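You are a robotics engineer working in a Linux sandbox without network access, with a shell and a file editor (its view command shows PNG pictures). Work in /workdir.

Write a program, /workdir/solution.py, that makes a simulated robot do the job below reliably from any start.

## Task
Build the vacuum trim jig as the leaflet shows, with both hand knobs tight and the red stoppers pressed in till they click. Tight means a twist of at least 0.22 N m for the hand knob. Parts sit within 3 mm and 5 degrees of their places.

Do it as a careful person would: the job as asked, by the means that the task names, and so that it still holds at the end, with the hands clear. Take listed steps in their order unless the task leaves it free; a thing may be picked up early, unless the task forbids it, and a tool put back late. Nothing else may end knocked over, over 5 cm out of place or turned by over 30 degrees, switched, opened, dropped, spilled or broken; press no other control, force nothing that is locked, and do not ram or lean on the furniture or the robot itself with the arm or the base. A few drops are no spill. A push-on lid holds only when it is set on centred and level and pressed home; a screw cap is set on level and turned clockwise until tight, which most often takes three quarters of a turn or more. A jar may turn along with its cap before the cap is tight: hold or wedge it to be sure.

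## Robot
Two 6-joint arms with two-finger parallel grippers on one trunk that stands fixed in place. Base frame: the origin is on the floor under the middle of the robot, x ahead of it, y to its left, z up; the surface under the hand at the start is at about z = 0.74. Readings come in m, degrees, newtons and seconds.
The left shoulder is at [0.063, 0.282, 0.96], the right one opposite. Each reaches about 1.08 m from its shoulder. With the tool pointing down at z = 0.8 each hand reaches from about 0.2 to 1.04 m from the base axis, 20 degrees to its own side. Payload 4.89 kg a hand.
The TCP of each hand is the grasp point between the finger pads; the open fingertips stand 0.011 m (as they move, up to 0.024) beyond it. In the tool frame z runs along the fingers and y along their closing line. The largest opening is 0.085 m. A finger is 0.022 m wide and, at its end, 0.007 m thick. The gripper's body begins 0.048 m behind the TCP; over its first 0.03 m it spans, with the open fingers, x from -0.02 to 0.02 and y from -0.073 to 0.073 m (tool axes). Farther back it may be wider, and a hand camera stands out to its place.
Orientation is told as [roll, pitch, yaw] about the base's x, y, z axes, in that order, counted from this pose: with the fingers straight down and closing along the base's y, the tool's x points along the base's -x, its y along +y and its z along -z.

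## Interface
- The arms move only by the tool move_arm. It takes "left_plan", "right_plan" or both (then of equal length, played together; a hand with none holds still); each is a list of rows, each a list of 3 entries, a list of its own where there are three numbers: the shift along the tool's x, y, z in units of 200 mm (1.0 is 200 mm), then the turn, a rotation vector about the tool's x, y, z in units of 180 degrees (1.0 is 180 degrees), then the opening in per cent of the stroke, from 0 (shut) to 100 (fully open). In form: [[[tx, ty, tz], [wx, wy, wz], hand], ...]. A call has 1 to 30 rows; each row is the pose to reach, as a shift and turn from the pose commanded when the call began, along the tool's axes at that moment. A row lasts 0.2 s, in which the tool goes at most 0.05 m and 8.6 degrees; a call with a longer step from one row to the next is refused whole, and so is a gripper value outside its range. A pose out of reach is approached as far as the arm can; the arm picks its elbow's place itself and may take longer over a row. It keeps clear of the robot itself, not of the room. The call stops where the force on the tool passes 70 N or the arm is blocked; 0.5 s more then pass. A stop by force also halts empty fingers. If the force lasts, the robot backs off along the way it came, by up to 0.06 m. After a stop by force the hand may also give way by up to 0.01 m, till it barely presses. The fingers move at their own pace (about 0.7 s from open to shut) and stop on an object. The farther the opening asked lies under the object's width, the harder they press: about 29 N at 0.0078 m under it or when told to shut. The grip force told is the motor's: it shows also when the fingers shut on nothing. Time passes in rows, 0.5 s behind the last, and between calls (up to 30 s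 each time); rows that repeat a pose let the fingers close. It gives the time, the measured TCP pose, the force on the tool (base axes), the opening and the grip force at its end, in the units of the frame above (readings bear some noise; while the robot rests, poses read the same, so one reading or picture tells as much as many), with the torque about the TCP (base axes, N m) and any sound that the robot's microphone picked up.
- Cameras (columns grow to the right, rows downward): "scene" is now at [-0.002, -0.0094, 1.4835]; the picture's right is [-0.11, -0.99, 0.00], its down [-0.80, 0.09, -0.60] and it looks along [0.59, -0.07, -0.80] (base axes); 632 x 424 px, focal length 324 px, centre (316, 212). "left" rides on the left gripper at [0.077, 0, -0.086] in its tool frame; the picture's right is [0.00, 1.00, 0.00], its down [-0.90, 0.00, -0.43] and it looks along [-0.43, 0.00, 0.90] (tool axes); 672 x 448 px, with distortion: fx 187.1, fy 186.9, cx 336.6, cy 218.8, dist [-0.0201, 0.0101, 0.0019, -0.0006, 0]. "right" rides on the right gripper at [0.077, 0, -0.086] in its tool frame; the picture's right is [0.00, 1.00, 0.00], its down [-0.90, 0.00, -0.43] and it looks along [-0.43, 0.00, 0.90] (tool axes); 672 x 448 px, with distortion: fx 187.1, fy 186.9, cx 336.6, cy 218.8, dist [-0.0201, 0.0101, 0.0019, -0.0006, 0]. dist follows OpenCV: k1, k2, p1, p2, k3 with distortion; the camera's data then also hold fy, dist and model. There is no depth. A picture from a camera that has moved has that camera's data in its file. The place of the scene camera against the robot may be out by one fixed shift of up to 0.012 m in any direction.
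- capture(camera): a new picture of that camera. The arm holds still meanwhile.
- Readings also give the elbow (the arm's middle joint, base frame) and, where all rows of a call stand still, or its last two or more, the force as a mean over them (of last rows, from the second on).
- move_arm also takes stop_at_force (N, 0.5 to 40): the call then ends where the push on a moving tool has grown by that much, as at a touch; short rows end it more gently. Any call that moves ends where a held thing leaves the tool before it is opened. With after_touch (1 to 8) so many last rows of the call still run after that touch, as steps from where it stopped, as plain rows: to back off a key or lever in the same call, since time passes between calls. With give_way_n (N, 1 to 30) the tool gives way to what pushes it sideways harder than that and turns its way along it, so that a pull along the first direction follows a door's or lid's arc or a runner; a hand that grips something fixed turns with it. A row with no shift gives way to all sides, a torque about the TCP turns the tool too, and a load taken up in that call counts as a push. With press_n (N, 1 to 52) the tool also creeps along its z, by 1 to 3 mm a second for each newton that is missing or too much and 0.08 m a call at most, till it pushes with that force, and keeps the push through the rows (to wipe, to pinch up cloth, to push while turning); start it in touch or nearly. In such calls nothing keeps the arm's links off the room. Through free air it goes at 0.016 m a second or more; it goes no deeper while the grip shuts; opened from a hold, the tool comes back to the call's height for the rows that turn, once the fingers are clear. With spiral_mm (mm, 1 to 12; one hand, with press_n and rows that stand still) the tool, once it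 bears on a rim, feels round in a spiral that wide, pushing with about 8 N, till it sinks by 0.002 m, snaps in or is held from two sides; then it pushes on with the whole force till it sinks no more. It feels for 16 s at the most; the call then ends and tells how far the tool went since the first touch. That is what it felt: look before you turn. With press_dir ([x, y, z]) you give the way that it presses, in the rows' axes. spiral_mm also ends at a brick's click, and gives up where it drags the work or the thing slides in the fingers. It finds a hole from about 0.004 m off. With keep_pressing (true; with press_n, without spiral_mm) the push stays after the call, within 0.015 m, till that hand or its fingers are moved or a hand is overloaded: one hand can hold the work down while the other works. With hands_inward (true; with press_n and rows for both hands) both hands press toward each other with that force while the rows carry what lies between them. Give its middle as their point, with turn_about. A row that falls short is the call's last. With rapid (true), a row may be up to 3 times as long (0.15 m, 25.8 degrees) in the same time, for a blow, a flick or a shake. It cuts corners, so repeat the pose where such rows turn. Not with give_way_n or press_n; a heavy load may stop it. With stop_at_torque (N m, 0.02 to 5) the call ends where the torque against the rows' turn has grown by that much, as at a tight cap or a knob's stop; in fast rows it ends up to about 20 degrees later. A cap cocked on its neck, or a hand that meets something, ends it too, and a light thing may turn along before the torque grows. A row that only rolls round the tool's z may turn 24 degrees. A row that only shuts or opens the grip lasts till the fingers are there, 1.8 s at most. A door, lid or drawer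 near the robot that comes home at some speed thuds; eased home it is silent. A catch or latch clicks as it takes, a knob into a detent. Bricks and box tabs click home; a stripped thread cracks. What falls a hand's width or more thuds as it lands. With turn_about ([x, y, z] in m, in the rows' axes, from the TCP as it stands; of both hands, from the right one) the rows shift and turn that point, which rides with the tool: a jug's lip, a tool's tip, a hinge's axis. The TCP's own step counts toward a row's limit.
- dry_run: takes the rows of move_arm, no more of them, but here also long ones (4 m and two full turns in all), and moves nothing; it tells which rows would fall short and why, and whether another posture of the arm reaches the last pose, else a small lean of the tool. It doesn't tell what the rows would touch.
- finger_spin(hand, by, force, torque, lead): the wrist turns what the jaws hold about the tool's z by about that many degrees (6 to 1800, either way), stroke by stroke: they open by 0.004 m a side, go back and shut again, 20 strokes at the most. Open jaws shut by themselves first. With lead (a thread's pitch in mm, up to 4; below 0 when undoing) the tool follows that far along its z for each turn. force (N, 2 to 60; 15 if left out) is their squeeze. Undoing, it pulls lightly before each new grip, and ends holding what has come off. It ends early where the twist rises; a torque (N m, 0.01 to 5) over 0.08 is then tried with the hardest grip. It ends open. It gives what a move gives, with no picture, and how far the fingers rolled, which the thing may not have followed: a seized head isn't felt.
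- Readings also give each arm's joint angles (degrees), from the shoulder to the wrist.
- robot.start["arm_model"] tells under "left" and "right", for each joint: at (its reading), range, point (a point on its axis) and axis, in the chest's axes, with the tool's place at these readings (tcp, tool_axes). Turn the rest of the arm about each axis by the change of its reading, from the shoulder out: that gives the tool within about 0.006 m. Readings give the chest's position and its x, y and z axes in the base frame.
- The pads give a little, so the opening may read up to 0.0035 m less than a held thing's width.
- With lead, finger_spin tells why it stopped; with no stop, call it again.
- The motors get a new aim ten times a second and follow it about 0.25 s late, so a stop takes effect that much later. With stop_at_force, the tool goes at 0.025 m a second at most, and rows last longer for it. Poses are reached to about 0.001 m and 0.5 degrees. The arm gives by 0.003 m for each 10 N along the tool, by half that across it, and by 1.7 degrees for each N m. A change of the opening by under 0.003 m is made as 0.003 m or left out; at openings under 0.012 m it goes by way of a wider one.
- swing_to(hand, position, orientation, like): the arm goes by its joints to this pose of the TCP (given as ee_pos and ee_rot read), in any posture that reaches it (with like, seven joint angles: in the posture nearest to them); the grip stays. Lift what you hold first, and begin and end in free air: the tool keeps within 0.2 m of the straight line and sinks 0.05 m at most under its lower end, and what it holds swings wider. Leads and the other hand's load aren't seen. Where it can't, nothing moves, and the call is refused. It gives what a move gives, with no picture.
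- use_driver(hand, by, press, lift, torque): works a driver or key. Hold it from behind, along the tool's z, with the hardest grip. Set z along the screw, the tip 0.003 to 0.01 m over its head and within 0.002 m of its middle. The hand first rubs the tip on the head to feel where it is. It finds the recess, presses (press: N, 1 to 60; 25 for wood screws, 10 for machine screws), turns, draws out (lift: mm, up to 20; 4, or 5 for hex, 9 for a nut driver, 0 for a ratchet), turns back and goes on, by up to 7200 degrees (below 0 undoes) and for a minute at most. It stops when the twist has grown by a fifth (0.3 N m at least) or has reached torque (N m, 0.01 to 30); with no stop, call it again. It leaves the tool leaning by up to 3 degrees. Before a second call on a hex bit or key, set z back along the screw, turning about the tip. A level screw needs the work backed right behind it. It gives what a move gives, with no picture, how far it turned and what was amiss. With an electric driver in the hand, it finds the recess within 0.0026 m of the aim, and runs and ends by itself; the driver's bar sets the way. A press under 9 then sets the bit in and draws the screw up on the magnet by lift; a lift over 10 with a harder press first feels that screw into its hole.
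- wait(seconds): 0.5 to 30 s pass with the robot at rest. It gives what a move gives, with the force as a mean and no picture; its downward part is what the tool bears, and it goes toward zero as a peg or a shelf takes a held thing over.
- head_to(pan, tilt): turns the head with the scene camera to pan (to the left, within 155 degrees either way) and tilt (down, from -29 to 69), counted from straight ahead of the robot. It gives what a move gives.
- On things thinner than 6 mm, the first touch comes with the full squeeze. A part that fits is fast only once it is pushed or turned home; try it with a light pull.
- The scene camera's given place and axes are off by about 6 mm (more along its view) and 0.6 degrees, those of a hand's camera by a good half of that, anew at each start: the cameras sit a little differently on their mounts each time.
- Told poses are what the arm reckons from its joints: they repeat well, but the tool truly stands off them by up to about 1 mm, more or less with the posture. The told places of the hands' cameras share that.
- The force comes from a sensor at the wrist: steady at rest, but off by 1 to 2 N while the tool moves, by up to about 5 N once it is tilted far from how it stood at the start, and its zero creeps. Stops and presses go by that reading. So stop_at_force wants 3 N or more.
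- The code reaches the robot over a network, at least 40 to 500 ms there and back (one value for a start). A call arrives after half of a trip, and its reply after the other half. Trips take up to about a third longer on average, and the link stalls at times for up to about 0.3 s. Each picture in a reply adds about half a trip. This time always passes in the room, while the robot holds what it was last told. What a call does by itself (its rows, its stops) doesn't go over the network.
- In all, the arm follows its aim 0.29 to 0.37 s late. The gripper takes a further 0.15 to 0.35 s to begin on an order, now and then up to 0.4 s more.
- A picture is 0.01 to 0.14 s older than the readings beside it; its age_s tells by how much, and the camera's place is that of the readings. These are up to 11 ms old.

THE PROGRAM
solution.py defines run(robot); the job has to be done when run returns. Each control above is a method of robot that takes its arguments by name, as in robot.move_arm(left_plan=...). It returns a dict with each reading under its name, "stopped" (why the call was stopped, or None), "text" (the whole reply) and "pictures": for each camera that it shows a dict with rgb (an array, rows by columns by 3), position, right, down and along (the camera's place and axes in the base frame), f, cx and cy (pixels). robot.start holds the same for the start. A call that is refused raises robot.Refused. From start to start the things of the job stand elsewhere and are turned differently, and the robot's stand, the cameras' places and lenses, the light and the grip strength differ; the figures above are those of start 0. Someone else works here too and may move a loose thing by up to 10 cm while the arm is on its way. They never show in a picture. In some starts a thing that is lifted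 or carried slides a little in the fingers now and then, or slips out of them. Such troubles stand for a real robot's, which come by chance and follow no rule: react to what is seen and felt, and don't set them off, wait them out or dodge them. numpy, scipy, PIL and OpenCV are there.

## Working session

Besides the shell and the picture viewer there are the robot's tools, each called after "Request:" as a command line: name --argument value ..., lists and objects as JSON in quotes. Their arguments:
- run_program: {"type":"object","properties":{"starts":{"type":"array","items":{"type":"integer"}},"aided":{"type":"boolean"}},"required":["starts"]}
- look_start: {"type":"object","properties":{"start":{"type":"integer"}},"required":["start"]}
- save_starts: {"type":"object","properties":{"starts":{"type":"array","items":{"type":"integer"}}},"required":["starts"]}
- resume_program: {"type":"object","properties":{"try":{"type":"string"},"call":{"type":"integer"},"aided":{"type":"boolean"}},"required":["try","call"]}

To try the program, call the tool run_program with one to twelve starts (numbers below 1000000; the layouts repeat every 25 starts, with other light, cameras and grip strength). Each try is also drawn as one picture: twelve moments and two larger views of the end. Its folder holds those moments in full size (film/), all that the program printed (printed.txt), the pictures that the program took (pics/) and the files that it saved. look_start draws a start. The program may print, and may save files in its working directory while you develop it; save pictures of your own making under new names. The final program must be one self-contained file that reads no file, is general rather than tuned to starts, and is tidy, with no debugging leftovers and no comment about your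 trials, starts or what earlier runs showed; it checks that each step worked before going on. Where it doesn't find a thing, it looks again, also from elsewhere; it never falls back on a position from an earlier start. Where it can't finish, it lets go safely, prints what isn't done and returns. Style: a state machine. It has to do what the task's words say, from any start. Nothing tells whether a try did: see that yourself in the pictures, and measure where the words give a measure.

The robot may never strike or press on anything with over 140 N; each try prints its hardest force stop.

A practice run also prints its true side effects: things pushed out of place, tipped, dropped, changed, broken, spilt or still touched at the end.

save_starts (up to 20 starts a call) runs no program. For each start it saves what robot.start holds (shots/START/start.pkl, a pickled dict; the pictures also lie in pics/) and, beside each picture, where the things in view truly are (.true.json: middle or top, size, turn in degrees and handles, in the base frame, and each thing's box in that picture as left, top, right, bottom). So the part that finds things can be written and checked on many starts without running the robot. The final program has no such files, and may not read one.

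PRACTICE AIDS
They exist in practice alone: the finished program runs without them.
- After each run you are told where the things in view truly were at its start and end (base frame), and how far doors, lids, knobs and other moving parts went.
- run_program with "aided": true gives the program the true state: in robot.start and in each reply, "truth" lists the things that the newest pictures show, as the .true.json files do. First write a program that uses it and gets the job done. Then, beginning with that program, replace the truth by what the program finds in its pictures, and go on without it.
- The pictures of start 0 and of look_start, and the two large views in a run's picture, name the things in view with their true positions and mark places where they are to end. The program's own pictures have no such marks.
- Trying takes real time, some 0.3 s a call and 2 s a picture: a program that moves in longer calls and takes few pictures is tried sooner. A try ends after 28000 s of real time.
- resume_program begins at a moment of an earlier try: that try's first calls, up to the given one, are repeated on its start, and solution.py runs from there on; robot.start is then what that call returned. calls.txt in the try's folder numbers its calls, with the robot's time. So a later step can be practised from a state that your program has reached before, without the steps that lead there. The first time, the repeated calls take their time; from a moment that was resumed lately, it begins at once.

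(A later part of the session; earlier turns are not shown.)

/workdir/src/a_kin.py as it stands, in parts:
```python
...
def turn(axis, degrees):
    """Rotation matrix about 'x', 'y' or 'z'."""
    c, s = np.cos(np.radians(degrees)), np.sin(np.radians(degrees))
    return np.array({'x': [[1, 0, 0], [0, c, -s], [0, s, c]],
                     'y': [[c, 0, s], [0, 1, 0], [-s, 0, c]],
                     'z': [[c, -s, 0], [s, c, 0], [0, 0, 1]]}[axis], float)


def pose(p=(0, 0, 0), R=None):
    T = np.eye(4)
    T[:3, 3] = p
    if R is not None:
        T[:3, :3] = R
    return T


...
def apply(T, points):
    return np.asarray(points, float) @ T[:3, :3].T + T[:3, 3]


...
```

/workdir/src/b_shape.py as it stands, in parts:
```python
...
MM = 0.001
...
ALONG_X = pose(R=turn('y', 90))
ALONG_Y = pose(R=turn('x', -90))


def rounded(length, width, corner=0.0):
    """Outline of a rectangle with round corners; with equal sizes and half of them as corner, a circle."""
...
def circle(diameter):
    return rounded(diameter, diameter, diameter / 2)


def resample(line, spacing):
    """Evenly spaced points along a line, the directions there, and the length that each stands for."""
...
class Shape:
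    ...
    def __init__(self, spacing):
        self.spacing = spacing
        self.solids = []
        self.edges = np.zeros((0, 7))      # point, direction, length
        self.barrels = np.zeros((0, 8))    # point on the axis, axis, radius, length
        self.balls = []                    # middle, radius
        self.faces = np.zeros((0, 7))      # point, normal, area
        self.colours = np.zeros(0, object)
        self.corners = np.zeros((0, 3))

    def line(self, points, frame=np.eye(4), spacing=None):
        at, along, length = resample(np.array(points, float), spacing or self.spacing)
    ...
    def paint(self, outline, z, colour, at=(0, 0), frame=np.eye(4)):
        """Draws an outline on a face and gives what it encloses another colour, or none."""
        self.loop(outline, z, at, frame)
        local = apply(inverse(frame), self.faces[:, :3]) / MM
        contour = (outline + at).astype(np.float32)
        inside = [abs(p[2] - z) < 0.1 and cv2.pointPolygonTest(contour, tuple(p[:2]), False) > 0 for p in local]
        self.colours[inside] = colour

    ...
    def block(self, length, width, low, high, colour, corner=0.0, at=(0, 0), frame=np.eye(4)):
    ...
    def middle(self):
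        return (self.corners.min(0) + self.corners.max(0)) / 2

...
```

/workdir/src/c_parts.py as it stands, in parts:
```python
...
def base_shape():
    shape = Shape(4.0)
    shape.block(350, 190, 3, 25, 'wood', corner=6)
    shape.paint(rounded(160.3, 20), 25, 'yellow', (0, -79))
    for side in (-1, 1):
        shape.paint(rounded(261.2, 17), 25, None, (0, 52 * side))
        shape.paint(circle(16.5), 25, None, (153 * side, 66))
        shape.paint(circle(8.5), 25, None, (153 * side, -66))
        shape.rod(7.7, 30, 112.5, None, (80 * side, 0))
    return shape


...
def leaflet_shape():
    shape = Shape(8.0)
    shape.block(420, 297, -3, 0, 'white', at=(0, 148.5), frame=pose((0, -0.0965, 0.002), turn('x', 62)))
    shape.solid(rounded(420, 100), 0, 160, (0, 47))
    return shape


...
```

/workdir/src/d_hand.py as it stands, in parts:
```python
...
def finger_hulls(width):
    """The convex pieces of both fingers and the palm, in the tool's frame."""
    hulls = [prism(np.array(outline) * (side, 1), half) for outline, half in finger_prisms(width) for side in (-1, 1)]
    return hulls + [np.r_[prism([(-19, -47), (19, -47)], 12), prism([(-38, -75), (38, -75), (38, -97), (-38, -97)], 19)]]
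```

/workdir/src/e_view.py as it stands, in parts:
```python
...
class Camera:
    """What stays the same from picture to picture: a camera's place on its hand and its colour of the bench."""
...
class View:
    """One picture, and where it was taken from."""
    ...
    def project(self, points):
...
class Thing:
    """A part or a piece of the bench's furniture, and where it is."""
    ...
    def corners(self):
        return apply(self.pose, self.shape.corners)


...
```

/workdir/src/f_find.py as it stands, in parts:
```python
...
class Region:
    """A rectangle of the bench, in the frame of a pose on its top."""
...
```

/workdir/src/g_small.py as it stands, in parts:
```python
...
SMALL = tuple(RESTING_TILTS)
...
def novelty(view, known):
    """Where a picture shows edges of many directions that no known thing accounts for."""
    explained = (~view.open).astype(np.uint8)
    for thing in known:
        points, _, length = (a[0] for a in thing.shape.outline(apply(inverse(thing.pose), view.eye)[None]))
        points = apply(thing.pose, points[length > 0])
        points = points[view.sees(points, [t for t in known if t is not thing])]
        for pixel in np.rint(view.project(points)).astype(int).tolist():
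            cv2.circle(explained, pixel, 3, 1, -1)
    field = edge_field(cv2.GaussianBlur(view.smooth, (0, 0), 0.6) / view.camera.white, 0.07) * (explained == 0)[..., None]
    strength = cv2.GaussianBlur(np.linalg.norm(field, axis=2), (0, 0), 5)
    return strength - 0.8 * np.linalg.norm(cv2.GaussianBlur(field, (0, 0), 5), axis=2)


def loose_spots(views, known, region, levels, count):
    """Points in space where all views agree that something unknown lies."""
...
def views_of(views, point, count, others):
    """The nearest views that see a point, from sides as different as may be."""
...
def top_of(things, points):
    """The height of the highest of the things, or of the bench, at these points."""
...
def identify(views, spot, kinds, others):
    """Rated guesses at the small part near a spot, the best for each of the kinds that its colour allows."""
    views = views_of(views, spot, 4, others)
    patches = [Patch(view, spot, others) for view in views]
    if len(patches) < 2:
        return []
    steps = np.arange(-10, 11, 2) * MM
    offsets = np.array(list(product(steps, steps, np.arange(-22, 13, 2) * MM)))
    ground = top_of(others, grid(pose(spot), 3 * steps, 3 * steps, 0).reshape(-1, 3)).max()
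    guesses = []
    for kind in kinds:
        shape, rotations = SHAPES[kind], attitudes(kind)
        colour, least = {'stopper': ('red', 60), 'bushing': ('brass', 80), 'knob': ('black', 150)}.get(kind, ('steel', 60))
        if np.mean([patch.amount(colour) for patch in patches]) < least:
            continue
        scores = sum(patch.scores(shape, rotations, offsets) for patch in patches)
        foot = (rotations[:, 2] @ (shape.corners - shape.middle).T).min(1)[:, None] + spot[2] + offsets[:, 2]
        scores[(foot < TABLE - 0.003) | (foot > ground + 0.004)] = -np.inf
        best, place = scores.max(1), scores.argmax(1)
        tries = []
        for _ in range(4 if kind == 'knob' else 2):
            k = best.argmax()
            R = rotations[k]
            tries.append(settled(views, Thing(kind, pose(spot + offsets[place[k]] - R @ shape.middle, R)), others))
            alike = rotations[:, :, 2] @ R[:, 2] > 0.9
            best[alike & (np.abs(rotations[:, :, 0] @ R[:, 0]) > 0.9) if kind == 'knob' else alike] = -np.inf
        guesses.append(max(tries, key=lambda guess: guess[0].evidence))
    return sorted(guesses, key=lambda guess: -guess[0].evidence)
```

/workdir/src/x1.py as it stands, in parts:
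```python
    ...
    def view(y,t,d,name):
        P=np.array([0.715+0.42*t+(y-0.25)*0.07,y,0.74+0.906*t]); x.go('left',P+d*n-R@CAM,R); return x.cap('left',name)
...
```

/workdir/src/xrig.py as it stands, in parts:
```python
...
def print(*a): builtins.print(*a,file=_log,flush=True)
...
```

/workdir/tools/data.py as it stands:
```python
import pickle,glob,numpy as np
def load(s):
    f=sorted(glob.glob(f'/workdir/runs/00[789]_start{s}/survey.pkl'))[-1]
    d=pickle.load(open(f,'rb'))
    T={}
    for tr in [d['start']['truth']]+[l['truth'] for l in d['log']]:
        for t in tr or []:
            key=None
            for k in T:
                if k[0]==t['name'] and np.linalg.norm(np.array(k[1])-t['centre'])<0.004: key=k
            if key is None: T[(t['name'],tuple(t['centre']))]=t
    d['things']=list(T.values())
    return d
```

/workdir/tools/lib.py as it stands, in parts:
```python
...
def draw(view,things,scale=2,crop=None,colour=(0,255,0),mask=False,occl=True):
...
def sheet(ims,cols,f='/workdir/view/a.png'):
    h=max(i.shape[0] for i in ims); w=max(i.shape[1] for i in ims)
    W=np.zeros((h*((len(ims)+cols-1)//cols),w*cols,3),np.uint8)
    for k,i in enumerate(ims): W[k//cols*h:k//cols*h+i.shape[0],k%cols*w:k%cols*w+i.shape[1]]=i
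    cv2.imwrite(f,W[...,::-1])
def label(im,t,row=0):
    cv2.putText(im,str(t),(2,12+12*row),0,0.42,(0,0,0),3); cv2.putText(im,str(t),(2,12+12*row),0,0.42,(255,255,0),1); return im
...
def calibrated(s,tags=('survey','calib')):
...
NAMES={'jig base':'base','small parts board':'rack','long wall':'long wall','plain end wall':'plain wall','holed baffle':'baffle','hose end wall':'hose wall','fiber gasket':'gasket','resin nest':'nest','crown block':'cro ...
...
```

View /workdir/start0/pics/000_scene.png

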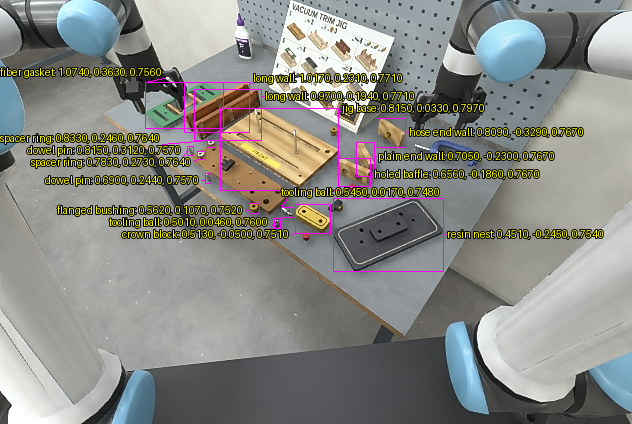

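```bash
cd /workdir; cat tools/lib.py; ls runs/007_start0 runs/007_start0/pics | head -30; python3 -c "
import json
t=json.load(open('shots/0/pics/000_scene.true.json'))
print(type(t)); 
for x in (t if isinstance(t,list) else t['things']): print(x)
" | cut -c1-330
```

```text
import sys,glob,pickle,time
sys.path.insert(0,'/workdir/tools')
for _f in sorted(glob.glob('/workdir/src/[a-w]_*.py')): exec(compile(open(_f).read(),_f,'exec'))
from data import load
np.set_printoptions(precision=2,suppress=True,linewidth=170)
def draw(view,things,scale=2,crop=None,colour=(0,255,0),mask=False,occl=True):
    im=view.rgb.copy()
    if mask: im[view.open==0]=im[view.open==0]//2+np.array([0,0,100],np.uint8)
    x0,y0,x1,y1=crop or (0,0,im.shape[1],im.shape[0])
    im=cv2.warpAffine(im,np.array([[scale,0,(0.5-x0)*scale-0.5],[0,scale,(0.5-y0)*scale-0.5]],float),(int((x1-x0)*scale),int((y1-y0)*scale)),flags=cv2.INTER_CUBIC)
    for i,(shape,T) in enumerate([(t.shape,t.pose) for t in things]):
        p,a,l=(q[0] for q in shape.outline(apply(inverse(T),view.eye)[None]))
        P=apply(T,p[l>0])
        if occl: P=P[~hidden_by(things[:i]+things[i+1:],P,view.eye)]
        uv=view.project(P); uv=uv[view.shows(uv)]
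        for u in (uv+0.5-(x0,y0))*scale-0.5: cv2.circle(im,(int(round(u[0])),int(round(u[1]))),0 if scale<3 else 1,colour,-1)
    return im
def sheet(ims,cols,f='/workdir/view/a.png'):
    h=max(i.shape[0] for i in ims); w=max(i.shape[1] for i in ims)
    W=np.zeros((h*((len(ims)+cols-1)//cols),w*cols,3),np.uint8)
    for k,i in enumerate(ims): W[k//cols*h:k//cols*h+i.shape[0],k%cols*w:k%cols*w+i.shape[1]]=i
    cv2.imwrite(f,W[...,::-1])
def label(im,t,row=0):
    cv2.putText(im,str(t),(2,12+12*row),0,0.42,(0,0,0),3); cv2.putText(im,str(t),(2,12+12*row),0,0.42,(255,255,0),1); return im
def truth_base(d):
    b=[t for t in d['things'] if t['name']=='jig base'][0]; return flat_pose(*b['centre'][:2],TABLE,b['yaw'])
def calibrated(s,tags=('survey','calib')):
    d=load(s); M=pickle.load(open('/workdir/view/mounts.pkl','rb')); cams={h:Camera() for h in HANDS}; vs=[]
    for h in HANDS:
        if (s,h) in M: cams[h].mount=M[s,h]
    vs=[View(l['pic'],cams[l['cam']],0.0853) for l in d['log'] if l['tag'] in tags]
    d['views']=vs; d['cams']=cams; d['base']=M[s,'baseleft']; d['bench']=d['base']@flat_pose(0,0,0,180*(s==3))
    for c in cams.values():
        if any(v.camera is c for v in vs): c.balance([v for v in vs if v.camera is c],Region(d['bench'],(-.45,.45),(-.26,.2)).points(0.02).reshape(-1,3))
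    return d
def crop_at(v,P,mm=32,px=160):
    uv=v.project(np.array(P)); 
    if not v.shows(uv): return None
    r=np.linalg.norm(v.eye-P); z=unit(np.array(P)-v.eye); x=unit(np.cross(z,UP+1e-6)); y=np.cross(z,x)
    g=(np.arange(px)-px/2+0.5)/px*2*mm*1e-3
    X=np.array(P)+g[None,:,None]*x+g[:,None,None]*y
    return cv2.remap(v.rgb,np.float32(v.project(X)),None,cv2.INTER_CUBIC)
NAMES={'jig base':'base','small parts board':'rack','long wall':'long wall','plain end wall':'plain wall','holed baffle':'baffle','hose end wall':'hose wall','fiber gasket':'gasket','resin nest':'nest','crown block':'crown','tooling ball':'ball','hand knob':'knob','flanged bushing':'bushing','port stopper':'stopper','spacer ring':'ring','dowel pin':'dowel'}
def truth_poses(d):
    out=[]
    for t in d['things']:
        if t['name'] in NAMES and t['tilt']==0:
            T=flat_pose(*t['centre'][:2],t['foot_top_z'][0],t['yaw'])
            if t['name']=='hose end wall': T=T@pose((-0.011,0,0))
            if t['name']=='jig base': T=d['base']
            out.append((NAMES[t['name']],T))
    if not any(k=='rack' for k,T in out): out.append(('rack',d['base']@pose((0,-0.172,0))))
    return out

def truth_err(d,th):
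    best=None
    for t in d['things']:
        if NAMES.get(t['name'])==th.kind:
            e=(th.middle-t['centre'])*1e3
            if best is None or np.linalg.norm(e)<best[0]: best=(np.linalg.norm(e),wrap(yaw_of(th.pose)-t['yaw']),angle_between(th.pose[:3,2],UP)-t['tilt'])
    return best or (999,0,0)
runs/007_start0:
calls.txt
film
film.png
pics
printed.txt
solution.py
survey.pkl

runs/007_start0/pics:
000_left.json
000_left.png
000_right.json
000_right.png
000_scene.json
000_scene.png
003_scene.json
003_scene.png
005_left.json
005_left.png
008_left.json
008_left.png
010_left.json
010_left.png
012_left.json
012_left.png
014_left.json
014_left.png
017_left.json
017_left.png
<class 'dict'>
{'name': 'jig base', 'centre': [0.815, 0.033, 0.797], 'size': [0.35, 0.19, 0.113], 'yaw': -135.0, 'tilt': 0, 'foot_top_z': [0.74, 0.853], 'box': [220, 108, 338, 190]}
{'name': 'long wall', 'centre': [1.017, 0.231, 0.771], 'size': [0.26, 0.016, 0.063], 'yaw': 130.0, 'tilt': 0, 'foot_top_z': [0.74, 0.803], 'box': [184, 82, 249, 132]}
{'name': 'long wall', 'centre': [0.97, 0.194, 0.771], 'size': [0.26, 0.016, 0.063], 'yaw': 131.0, 'tilt': 0, 'foot_top_z': [0.74, 0.803], 'box': [194, 89, 261, 140]}
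{'name': 'plain end wall', 'centre': [0.705, -0.23, 0.767], 'size': [0.015, 0.097, 0.055], 'yaw': -81.0, 'tilt': 0, 'foot_top_z': [0.74, 0.795], 'box': [356, 142, 374, 176]}
{'name': 'holed baffle', 'centre': [0.656, -0.186, 0.767], 'size': [0.015, 0.097, 0.055], 'yaw': 143.0, 'tilt': 0, 'foot_top_z': [0.74, 0.795], 'box': [338, 158, 370, 186]}
{'name': 'hose end wall', 'centre': [0.809, -0.329, 0.767], 'size': [0.037, 0.097, 0.055], 'yaw': 124.0, 'tilt': 0, 'foot_top_z': [0.74, 0.795], 'box': [377, 118, 405, 147]}
{'name': 'fiber gasket', 'centre': [1.074, 0.363, 0.756], 'size': [0.26, 0.12, 0.004], 'yaw': -48.0, 'tilt': 0, 'foot_top_z': [0.754, 0.758], 'box': [145, 82, 223, 128]}
{'name': 'resin nest', 'centre': [0.451, -0.245, 0.754], 'size': [0.27, 0.128, 0.028], 'yaw': 109.0, 'tilt': 0, 'foot_top_z': [0.74, 0.768], 'box': [333, 198, 443, 271]}
{'name': 'crown block', 'centre': [0.513, -0.05, 0.751], 'size': [0.096, 0.042, 0.022], 'yaw': -132.0, 'tilt': 0, 'foot_top_z': [0.74, 0.762], 'box': [295, 204, 330, 233]}
{'name': 'dowel pin', 'centre': [0.69, 0.244, 0.757], 'size': [0.01, 0.01, 0.034], 'yaw': -81.0, 'tilt': 0, 'foot_top_z': [0.74, 0.774], 'box': [205, 173, 211, 183]}
{'name': 'spacer ring', 'centre': [0.783, 0.273, 0.764], 'size': [0.022, 0.022, 0.01], 'yaw': -126.0, 'tilt': 0, 'foot_top_z': [0.759, 0.769], 'box': [197, 151, 205, 159]}
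{'name': 'tooling ball', 'centre': [0.545, 0.017, 0.748], 'size': [0.016, 0.016, 0.04], 'yaw': 130.0, 'tilt': 92, 'foot_top_z': [0.738, 0.758], 'box': [281, 207, 293, 217]}
{'name': 'flanged bushing', 'centre': [0.562, 0.107, 0.752], 'size': [0.024, 0.024, 0.024], 'yaw': 157.0, 'tilt': 0, 'foot_top_z': [0.74, 0.764], 'box': [249, 203, 259, 213]}
{'name': 'dowel pin', 'centre': [0.815, 0.312, 0.757], 'size': [0.01, 0.01, 0.034], 'yaw': -36.0, 'tilt': 0, 'foot_top_z': [0.74, 0.774], 'box': [187, 146, 193, 155]}
{'name': 'spacer ring', 'centre': [0.833, 0.246, 0.764], 'size': [0.022, 0.022, 0.01], 'yaw': -132.0, 'tilt': 0, 'foot_top_z': [0.759, 0.769], 'box': [207, 140, 215, 147]}
{'name': 'tooling ball', 'centre': [0.501, 0.046, 0.76], 'size': [0.016, 0.016, 0.04], 'yaw': -36.0, 'tilt': 0, 'foot_top_z': [0.74, 0.78], 'box': [274, 218, 280, 228]}
```

```bash
cd /workdir; cat tools/data.py; cat tools/odd.py; cat src/x2.py; python3 - <<'E'
import sys; sys.path.insert(0,'tools')
from lib import *
d=calibrated(0)
print([ (t['name'],t.get('handles')) for t in d['things']])
print(d['things'][-1])
print(d['log'][3]['truth'][:2])
E
cat runs/007_start0/printed.txt | tail -20
```

```text
import pickle,glob,numpy as np
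def load(s):
    f=sorted(glob.glob(f'/workdir/runs/00[789]_start{s}/survey.pkl'))[-1]
    d=pickle.load(open(f,'rb'))
    T={}
    for tr in [d['start']['truth']]+[l['truth'] for l in d['log']]:
        for t in tr or []:
            key=None
            for k in T:
                if k[0]==t['name'] and np.linalg.norm(np.array(k[1])-t['centre'])<0.004: key=k
            if key is None: T[(t['name'],tuple(t['centre']))]=t
    d['things']=list(T.values())
    return d
from lib import *
def show(sel,n=5,px=190,mm=32,f='/workdir/view/a.png',cols=10):
    ims=[]
    for s,name,tilt in sel:
        d=calibrated(s)
        t=[t for t in d['things'] if name in t['name'] and t['tilt']==tilt][0]; P=np.array(t['centre'])
        vs=sorted([v for v in d['views'] if v.shows(v.project(P))],key=lambda v:np.linalg.norm(v.eye-P))[:n]
        row=[label(crop_at(v,P,mm,px),f'{s} {name} {tilt}') for v in vs]
        ims+=row+[np.zeros((px,px,3),np.uint8)]*(n-len(row))
    sheet(ims,cols,f)
if __name__=='__main__':
    show([(0,'ball',92),(5,'ball',45),(14,'ball',5),(1,'ball',0),(14,'dowel',90),(18,'bush',77),(22,'bush',77),(12,'stopper',69),(3,'stopper',180),(2,'ring',90),(4,'knob',102),(23,'knob',72),(3,'knob',90),(18,'knob',90),(21,'knob',90),(7,'knob',56),(12,'knob',0),(22,'knob',180)])
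import json, time, builtins
_log=open('log.txt','w')
def print(*a): builtins.print(*a,file=_log,flush=True)
class Arm:
    def __init__(s,rig,hand):
        s.rig=rig; s.hand=hand; s.kin=Kinematics(hand,rig.reading); s.aim=s.measured(); s.opening=100
    def measured(s):
        r=s.rig.reading
        return pose(r[s.hand+'_ee_pos'],Rotation.from_euler('xyz',r[s.hand+'_ee_rot'],degrees=True).as_matrix()@FINGERS_DOWN)
    def play(s,poses,**kw):
        for k in range(0,len(poses),30):
            back=inverse(s.aim); rows=[]
            for T in poses[k:k+30]:
                D=back@T; rows.append([(D[:3,3]/0.2).tolist(),(rotvec(D[:3,:3])/np.pi).tolist(),s.opening])
            s.rig.reading=s.rig.robot.move_arm(**{s.hand+'_plan':rows},**kw); s.aim=poses[k:k+30][-1]
            if s.rig.reading['stopped']: print('STOP',s.rig.reading['stopped']); s.aim=s.measured(); return
    def travel(s,T,step=0.09,ang=20):
        a,b=s.kin.stance(s.aim),s.kin.stance(T)
        n=1
        while True:
            u=np.arange(n+1)/n; u=u*u*(3-2*u)
            P=[s.kin.tool(a+(b-a)*t) for t in u]
            g=np.array([gap(P[i],P[i+1]) for i in range(n)])
            if g[:,0].max()<=step and g[:,1].max()<=ang: break
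            n+=1
        t=time.time();c=s.rig.reading['clock']
        s.play(P[1:]+[T],rapid=True)
        D=inverse(T)@s.measured()
        print('travel',s.hand,b.round(2),n,'err',(D[:3,3]*1e3).round(1),np.degrees(rotvec(D[:3,:3])).round(2),'sim %.1f real %.1f'%(s.rig.reading['clock']-c,time.time()-t))
class Rig:
    def __init__(s,robot):
        s.robot=robot; s.reading=robot.start; s.arms={h:Arm(s,h) for h in HANDS}; s.log=[]
    def cap(s,c,tag):
        t=time.time()
        r=s.robot.capture(camera=c); p=r['pictures'][c]
        if c!='scene':
            D=inverse(s.arms[c].aim@CAMERA_MOUNT)@pose(p['position'],np.array([p['right'],p['down'],p['along']]).T)
            print('  cap',tag,(D[:3,3]*1e3).round(1),np.degrees(rotvec(D[:3,:3])).round(2),p['age_s'],'real %.1f'%(time.time()-t), [k for k in r if 'ee_' in k])
        s.log.append(dict(tag=tag,cam=c,pic=p,truth=r.get('truth'),aim=None if c=='scene' else s.arms[c].aim))
def view_pose(arm,Q,height,lean,spin):
    d=Q-arm.kin.shoulder; pan=np.degrees(np.arctan2(d[1],d[0]))+arm.kin.side*9
    R=turn('z',pan)@turn('y',-lean)@turn('z',spin)@FINGERS_DOWN
    ray=R@unit([-0.1,0,1]); off=R@CAMERA_MOUNT[:3,3]
    t=(height+off[2]-Q[2])/-ray[2]
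    return pose(Q-t*ray-off,R)
def run(robot):
    import pickle
    t0=time.time()
    rig=Rig(robot)
    b=[t for t in robot.start['truth'] if t['name']=='jig base'][0]
    yaw=b['yaw'] if b['yaw']<0 else b['yaw']-180
    B=flat_pose(*b['centre'][:2],TABLE,yaw)
    def park(h):
        a=rig.arms[h]; a.travel(a.kin.tool([a.kin.side*55,0.42,1.05,0,0,0]))
    for h in HANDS: park(h)
    rig.cap('scene','scene')
    st=[]
    for i,x in enumerate(np.linspace(-0.39,0.39,7)):
        for y in [-0.2,-0.04,0.13][::1 if i%2 else -1]: st.append(apply(B,[x,y,0]))
    dist=lambda h,Q:np.linalg.norm((Q-rig.arms[h].kin.shoulder)[:2])
    use=[h for h in HANDS if dist(h,B[:3,3])<0.97]
    for h in use:
        a=rig.arms[h]
        mine=[Q for Q in st if min(use,key=lambda g:dist(g,Q))==h]
        if h=='right': mine=mine[::-1]
        first=True
        def look(Q,tag,spins):
            now=a.kin.stance(a.aim); best=None
            for lean in (0,10,20,30,38):
                for spin in spins:
                    T=view_pose(a,Q,0.89,lean,spin); s=a.kin.stance(T)
                    rel=apply(inverse(B),[T[:3,3],(T@CAMERA_MOUNT)[:3,3]])
                    if a.kin.slack(s)<0 or rel[0,1]>0.2 or rel[1,1]>0.26: continue
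                    c=lean+abs(s[5]-now[5])*0.06
                    if best is None or c<best[0]: best=(c,T)
            if best is None: print('no view',Q); return
            a.travel(best[1]); rig.cap(h,tag)
        for Q in mine: look(Q,'survey',range(-150,151,30))
        spins=[-120,0,120] if a.kin.stance(a.aim)[5]<0 else [120,0,-120]
        for sp in spins: look(B[:3,3],'calib',[sp])
        if h=='left':
            T=B@pose((0.08,0.0,0.25),turn('z',90)@turn('y',-30)@FINGERS_DOWN)
            if a.kin.reaches(T): a.travel(T); rig.cap(h,'leaflet')
        park(h)
    pickle.dump(dict(start={k:v for k,v in robot.start.items() if k!='pictures'},log=rig.log),open('survey.pkl','wb'))
    print('total real',time.time()-t0)
[('jig base', None), ('long wall', None), ('long wall', None), ('plain end wall', None), ('holed baffle', None), ('hose end wall', None), ('fiber gasket', None), ('resin nest', None), ('crown block', None), ('dowel pin', None), ('spacer ring', None), ('tooling ball', None), ('flanged bushing', None), ('dowel pin', None), ('spacer ring', None), ('tooling ball', None)]
{'name': 'tooling ball', 'centre': [0.501, 0.046, 0.76], 'size': [0.016, 0.016, 0.04], 'yaw': -36.0, 'tilt': 0, 'foot_top_z': [0.74, 0.78]}
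[{'name': 'jig base', 'centre': [0.815, 0.033, 0.797], 'size': [0.35, 0.19, 0.113], 'yaw': -135.0, 'tilt': 0, 'foot_top_z': [0.74, 0.853]}, {'name': 'long wall', 'centre': [1.017, 0.231, 0.771], 'size': [0.26, 0.016, 0.063], 'yaw': 130.0, 'tilt': 0, 'foot_top_z': [0.74, 0.803]}]
travel right [ 3.88  0.73  0.89  0.   -0.    2.09] 2 err [0.2 0.7 0.1] [-0.    0.1   0.17] sim 1.6 real 1.4
  cap survey [ 0.7  0.  -0.3] [ 0.14 -0.07  0.19] 0.024 real 0.9 []
travel right [16.5   0.66  0.89  0.   -0.    3.21] 3 err [0.1 0.1 0.2] [-0.1  -0.    0.11] sim 1.9 real 1.1
  cap survey [ 0.5 -0.2 -0.6] [0.01 0.02 0.14] 0.037 real 1.1 []
travel right [31.    0.63  0.89  0.   -0.    3.68] 2 err [ 0.3 -0.1  0.5] [ 0.1  -0.1  -0.02] sim 1.6 real 1.1
  cap survey [ 0.2 -0.5 -0.6] [-0.03 -0.13 -0.02] 0.04 real 0.9 []
travel right [21.25  0.79  0.89  0.   -0.    1.27] 4 err [-0.  -0.1  0.6] [-0.1  -0.1   0.12] sim 1.9 real 1.3
  cap survey [ 0.4 -0.3 -0. ] [-0.09  0.03  0.09] 0.036 real 0.9 []
travel right [10.04  0.84  0.89  0.   -0.    0.58] 3 err [-0.   0.1  0.3] [-0.1   0.2  -0.18] sim 1.8 real 1.1
  cap survey [-0.1  0.3 -0.6] [ 0.18  0.12 -0.1 ] 0.028 real 1.0 []
travel right [ 17.72   0.89   0.89   0.    -0.   116.37] 10 err [ 0.3  0.5 -0.2] [ 0.    0.3  -0.11] sim 3.1 real 2.6
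  cap survey [ 0.3  1.2 -0.9] [ 0.23  0.05 -0.06] 0.035 real 0.9 []
travel right [ 25.34   0.85   0.89   0.    -0.   116.62] 2 err [-0.   0.4  0.4] [-0.1   0.   -0.04] sim 1.7 real 1.0
  cap calib [ 0.6  0.6 -0.5] [-0.03  0.16  0.01] 0.021 real 1.0 []
travel right [ 22.21   0.9    0.89 -10.    -0.04  -0.25] 9 err [0.6 0.4 0.1] [0.21 0.2  0.06] sim 2.9 real 2.2
  cap calib [ 0.7  0.2 -1. ] [ 0.21 -0.23 -0.06] 0.028 real 1.1 []
travel right [  19.07    0.84    0.89    0.     -0.   -117.11] 9 err [ 0.1 -0.   0.6] [-0.2  -0.    0.06] sim 2.9 real 2.4
  cap calib [-0.6  0.4  0.2] [-0.02  0.11  0.14] 0.044 real 1.0 []
travel right [-55.     0.42   1.05   0.    -0.     0.  ] 15 err [ 0.2 -0.2  0.3] [ 0.2 -0.1  0.1] sim 4.1 real 2.7
total real 89.20037984848022
```

View /workdir/view/leaf0.png

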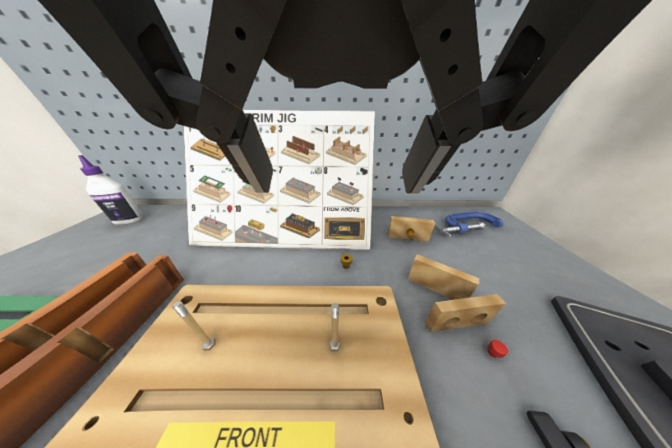

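```bash
cd /workdir; cat tools/t_small.py; cat tools/t_big.py; python3 - <<'E'
import sys; sys.path.insert(0,'tools')
from lib import *
from collections import Counter
for s in range(25):
    d=load(s); c=Counter(NAMES.get(t['name'],t['name']) for t in d['things'])
    print(s,len(d['things']),{k:c[k] for k in SMALL},[k for k in c if k not in SHAPES])
E
```

```text
from lib import *
for s in map(int,sys.argv[1:]):
    d=calibrated(s); t0=time.time(); V=d['views']; reg=Region(d['bench'],(-0.55,0.55),(-0.31,0.3))
    known=[Thing(*k) for k in pickle.load(open(f'/workdir/view/big{s}.pkl','rb'))]
    spots=loose_spots(V,known,reg,(0.008,0.02,0.032),24); t1=time.time(); ims=[]
    for i,P in enumerate(spots):
        G=identify(V,P,SMALL,known)
        vs=views_of(V,P,2,known)
        txt=' | '.join('%s e%.0f %.2f %.2f'%(th.kind,r.evidence,r.edges,r.colour) for r,th in G[:3])
        print(s,i,(apply(inverse(d['bench']),P)*1e3).round(),txt,('err %.1f tilt %.0f (%.0f)'%(truth_err(d,G[0][1])[0],angle_between(G[0][1].pose[:3,2],UP),truth_err(d,G[0][1])[2])) if G else '')
        for v in vs:
            uv=v.project(P); ims.append(label(draw(v,[G[0][1]] if G else [],3,(uv[0]-25,uv[1]-25,uv[0]+25,uv[1]+25),colour=(255,0,255)),f'{i} {G[0][1].kind if G else ""}'))
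    print('time %.1f %.1f'%(t1-t0,time.time()-t1)); sheet(ims,12)
from lib import *
IM=[]
for s in map(int,sys.argv[1:]):
    d=calibrated(s); t0=time.time(); V=d['views']; reg=Region(d['bench'],(-0.62,0.62),(-0.32,0.34)); base=Thing('base',d['base']); known=[base]
    cam=Camera(); v=View(d['log'][0]['pic'],cam); cam.balance([v],reg.points(0.02).reshape(-1,3))
    g=find_flat([v],['base'],np.eye(4),0.025,Region(d['bench'],(-.05,.05),(-.05,.05)),1,[]) if 0 else find_flat([v],['base'],np.eye(4),0.025,reg,1,[])
    v.tool=base.pose@inverse(g[0][1].pose)@v.tool
    lf=find_leaflet([v],d['bench']); p0=lf.pose.copy(); mine=nearest_views(V,lf,4); lf=find_leaflet(mine+[v],d['bench']); r=Rating(mine,lf,known); IM.append(draw(mine[0],[lf],0.7,colour=(255,0,255)))
    line='%d leaf %s d%.0f %.2f'%(s,(apply(inverse(d['bench']),lf.pose[:3,3])[:2]*1e3).round(),gap(p0,lf.pose)[0]*1e3,r.edges); known.append(lf)
    for kinds,rest,level,n in ((['rack'],0,19,1),(['long wall'],0,63,2),(['nest'],0,12,1),(['gasket'],14,18,1),(['crown'],0,22,1),(['plain wall','baffle','hose wall'],0,55,3)):
        G=find_flat(V,kinds,pose((0,0,rest*MM)),level*MM,reg,n+2,known); left=kinds*(n//len(kinds)); took=[]
        for r,th in G:
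            if th.kind in left and all(np.linalg.norm(th.pose[:3,3]-o.pose[:3,3])>0.02 for o in took):
                left.remove(th.kind); took.append(th); e=truth_err(d,th)
                rival=max([q.evidence for q,o in G if o is not th and np.linalg.norm(th.pose[:3,3]-o.pose[:3,3])<0.01 and (o.kind!=th.kind or th.kind in('rack','long wall','nest','hose wall'))] or [0])
                yawerr=e[1] if th.kind in('rack','long wall','nest','hose wall') else wrap(2*e[1])/2
                line+=' ' if len(kinds)==1 and e[0]<2.2 and r.evidence-rival>15 else ' | %s %.2f %.2f m%.0f'%(th.kind[:4],r.edges,r.colour,r.evidence-rival)+(' ERR %.0f %.0f'%(e[0],yawerr) if (e[0]>2.2 or abs(yawerr)>1.2) and e[0]<999 else '')
        false=[(r.edges,r.colour) for r,th in G if all(np.linalg.norm(th.pose[:3,3]-o.pose[:3,3])>0.02 for o in took)]
        if 0: line+=' (F %.2f %.2f)'%max(false)
        known+=took
        if kinds==['gasket']: known.append(Thing('rest',took[0].pose@pose((0,0,-0.014))))
    print(line,'%.0fs'%(time.time()-t0),flush=True)
    pickle.dump([(t.kind,t.pose) for t in known],open(f'/workdir/view/big{s}.pkl','wb'))
sheet(IM,4,'/workdir/view/lf%s.png'%sys.argv[1])
0 16 {'ball': 2, 'bushing': 1, 'stopper': 0, 'dowel': 2, 'ring': 2, 'knob': 0} []
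1 26 {'ball': 2, 'bushing': 2, 'stopper': 2, 'dowel': 2, 'ring': 2, 'knob': 2} ['glue bottle', 'gasket rest', 'g clamp']
2 19 {'ball': 2, 'bushing': 2, 'stopper': 1, 'dowel': 2, 'ring': 2, 'knob': 1} []
3 22 {'ball': 2, 'bushing': 2, 'stopper': 2, 'dowel': 2, 'ring': 2, 'knob': 2} ['g clamp']
4 20 {'ball': 2, 'bushing': 2, 'stopper': 1, 'dowel': 2, 'ring': 2, 'knob': 2} []
5 19 {'ball': 2, 'bushing': 2, 'stopper': 1, 'dowel': 2, 'ring': 2, 'knob': 1} []
6 23 {'ball': 2, 'bushing': 2, 'stopper': 1, 'dowel': 2, 'ring': 2, 'knob': 2} ['g clamp']
7 22 {'ball': 2, 'bushing': 2, 'stopper': 1, 'dowel': 2, 'ring': 2, 'knob': 2} ['g clamp']
8 18 {'ball': 2, 'bushing': 2, 'stopper': 0, 'dowel': 2, 'ring': 2, 'knob': 1} []
9 18 {'ball': 2, 'bushing': 2, 'stopper': 0, 'dowel': 2, 'ring': 2, 'knob': 1} []
10 18 {'ball': 2, 'bushing': 2, 'stopper': 0, 'dowel': 2, 'ring': 2, 'knob': 1} []
11 17 {'ball': 2, 'bushing': 2, 'stopper': 0, 'dowel': 2, 'ring': 2, 'knob': 0} []
12 23 {'ball': 2, 'bushing': 2, 'stopper': 1, 'dowel': 2, 'ring': 2, 'knob': 2} ['g clamp']
13 17 {'ball': 2, 'bushing': 2, 'stopper': 0, 'dowel': 2, 'ring': 2, 'knob': 0} []
14 16 {'ball': 2, 'bushing': 1, 'stopper': 0, 'dowel': 2, 'ring': 2, 'knob': 0} []
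15 20 {'ball': 2, 'bushing': 2, 'stopper': 1, 'dowel': 2, 'ring': 2, 'knob': 2} []
16 17 {'ball': 2, 'bushing': 2, 'stopper': 0, 'dowel': 2, 'ring': 2, 'knob': 0} []
17 17 {'ball': 2, 'bushing': 2, 'stopper': 0, 'dowel': 2, 'ring': 2, 'knob': 0} []
18 20 {'ball': 2, 'bushing': 2, 'stopper': 1, 'dowel': 2, 'ring': 2, 'knob': 2} []
19 18 {'ball': 2, 'bushing': 2, 'stopper': 0, 'dowel': 2, 'ring': 2, 'knob': 1} []
20 17 {'ball': 2, 'bushing': 2, 'stopper': 0, 'dowel': 2, 'ring': 2, 'knob': 0} []
21 21 {'ball': 2, 'bushing': 2, 'stopper': 2, 'dowel': 2, 'ring': 2, 'knob': 2} []
22 18 {'ball': 2, 'bushing': 2, 'stopper': 0, 'dowel': 2, 'ring': 2, 'knob': 1} []
23 19 {'ball': 2, 'bushing': 2, 'stopper': 0, 'dowel': 2, 'ring': 2, 'knob': 2} []
24 18 {'ball': 2, 'bushing': 2, 'stopper': 0, 'dowel': 2, 'ring': 2, 'knob': 1} []
```

```bash
cd /workdir; python3 - <<'E'
import re
def sub(f,a,b,n=1):
    s=open(f).read(); assert s.count(a)>=1,(f,a); open(f,'w').write(s.replace(a,b) if n==0 else s.replace(a,b,n))
sub('src/b_shape.py',"ALONG_Y = pose(R=turn('x', -90))\n","")
sub('src/b_shape.py',"        self.corners = np.zeros((0, 3))\n","        self.corners = np.zeros((0, 3))\n        self.prints = []                   # outlines of printed areas\n")
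sub('src/c_parts.py',"    shape.paint(rounded(160.3, 20), 25, 'yellow', (0, -79))\n","    shape.paint(rounded(160.3, 20), 25, 'yellow', (0, -79))\n    shape.prints.append(np.c_[rounded(76, 18) + (0, -79), np.full(5, 25)] * MM)\n")
sub('src/c_parts.py',"""    shape.block(420, 297, -3, 0, 'white', at=(0, 148.5), frame=pose((0, -0.0965, 0.002), turn('x', 62)))
""","""    page = pose((0, -0.0965, 0.002), turn('x', 62))
    shape.block(420, 297, -3, 0, 'white', at=(0, 148.5), frame=page)
    shape.prints.append(apply(page, np.c_[rounded(430, 305) + (0, 153), np.zeros(5)] * MM))
""")
sub('src/g_small.py',"""            cv2.circle(explained, pixel, 3, 1, -1)
""","""            cv2.circle(explained, pixel, 3, 1, -1)
        for outline in thing.shape.prints:
            pixels = view.project(apply(thing.pose, resample(outline, 0.01)[0]))
            cv2.fillPoly(explained, [np.rint(pixels).astype(np.int32)], 1)
""")
sub('src/g_small.py',"""        guesses.append(max(tries, key=lambda guess: guess[0].evidence))
""","""        tries = [guess for guess in tries if guess[1].corners[:, 2].max() > top_of(others, guess[1].middle[None])[0] + 0.006]
        guesses += sorted(tries, key=lambda guess: -guess[0].evidence)[:1]
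""")
E
cat > tools/t_small.py <<'E'
from lib import *
for s in map(int,sys.argv[1:]):
    d=calibrated(s); t0=time.time(); V=d['views']; reg=Region(d['bench'],(-0.52,0.52),(-0.275,0.27))
    known=[Thing(*k) for k in pickle.load(open(f'/workdir/view/big{s}.pkl','rb'))]
    spots=loose_spots(V,known,reg,(0.008,0.02,0.032),22); t1=time.time(); ims=[]; out=[]; found=[]
    for i,P in enumerate(spots):
        if any(np.linalg.norm(t.corners-P,axis=1).min()<0.008 or np.linalg.norm(t.middle-P)<0.014 for t in found): continue
        G=identify(V,P,SMALL,known+found)
        if not G: out.append((i,P,[])); continue
        vs=views_of(V,P,2,known)
        if G[0][0].evidence>25: found.append(G[0][1])
        out.append((i,P,[(th.kind,th.pose,r.evidence,r.edges,r.colour,r.length,r.area) for r,th in G]))
        for v in vs:
            uv=v.project(P); ims.append(label(draw(v,[G[0][1]] if G else [],3,(uv[0]-25,uv[1]-25,uv[0]+25,uv[1]+25),colour=(255,0,255)),f'{i} {G[0][1].kind} {G[0][0].evidence:.0f}'))
    print(s,'time %.1f %.1f'%(t1-t0,time.time()-t1),flush=True); sheet(ims,12,f'/workdir/view/sm{s}.png'); pickle.dump(out,open(f'/workdir/view/small{s}.pkl','wb'))
E
export OMP_NUM_THREADS=1 OPENBLAS_NUM_THREADS=1; cd tools; (python3 t_small.py 0 2 4 6 8 10 12 14 16 18 20 22 24 > /tmp/a.txt 2>&1 &  python3 t_small.py 1 3 5 7 9 11 13 15 17 19 21 23 > /tmp/b.txt 2>&1; wait); cat /tmp/a.txt /tmp/b.txt
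```

```text
Still running in the background as job /tmp/bash_jobs.1000/42b3aedb26d4 (pid 2789).
```

```bash
cd /workdir; cat /tmp/a.txt /tmp/b.txt; cat > tools/handpic.py <<'E'
from lib import *
out=pickle.load(open('/workdir/runs/010_start10/hand.pkl','rb')); M=pickle.load(open('/workdir/view/mounts.pkl','rb'))
cam=Camera(); cam.mount=M[10,'right']; ims=[]
for o in out:
    if not 0.01<o['w']<0.03: continue
    v=View(o['pic'],cam); im=cv2.resize(v.rgb,None,fx=2,fy=2,interpolation=cv2.INTER_CUBIC)
    im=np.uint8(255*(im/255.)**0.55)
    for P in (hand_pieces(o['w']) if 'hand_pieces' in globals() else finger_hulls(o['w'])):
        uv=(v.project(apply(o['T'],P))+0.5)*2-0.5
        cv2.polylines(im,[cv2.convexHull(np.rint(uv).astype(np.int32))],True,(0,255,0),1)
    ims.append(im[100:800,250:1100])
sheet(ims,2,'/workdir/view/b.png')
E
cd tools; python3 handpic.py
```

```text
0 time 1.5 52.3
2 time 1.4 53.7
4 time 1.2 53.7
6 time 1.4 57.2
8 time 1.4 56.0
10 time 1.4 66.3
12 time 1.5 47.7
14 time 1.5 54.0
16 time 1.5 56.6
18 time 1.3 55.0
1 time 1.3 49.3
3 time 1.4 48.0
5 time 1.4 61.5
7 time 1.5 56.8
9 time 1.4 53.0
11 time 1.4 51.3
13 time 1.5 49.4
15 time 1.4 56.0
17 time 1.5 49.2
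19 time 1.4 48.1
```

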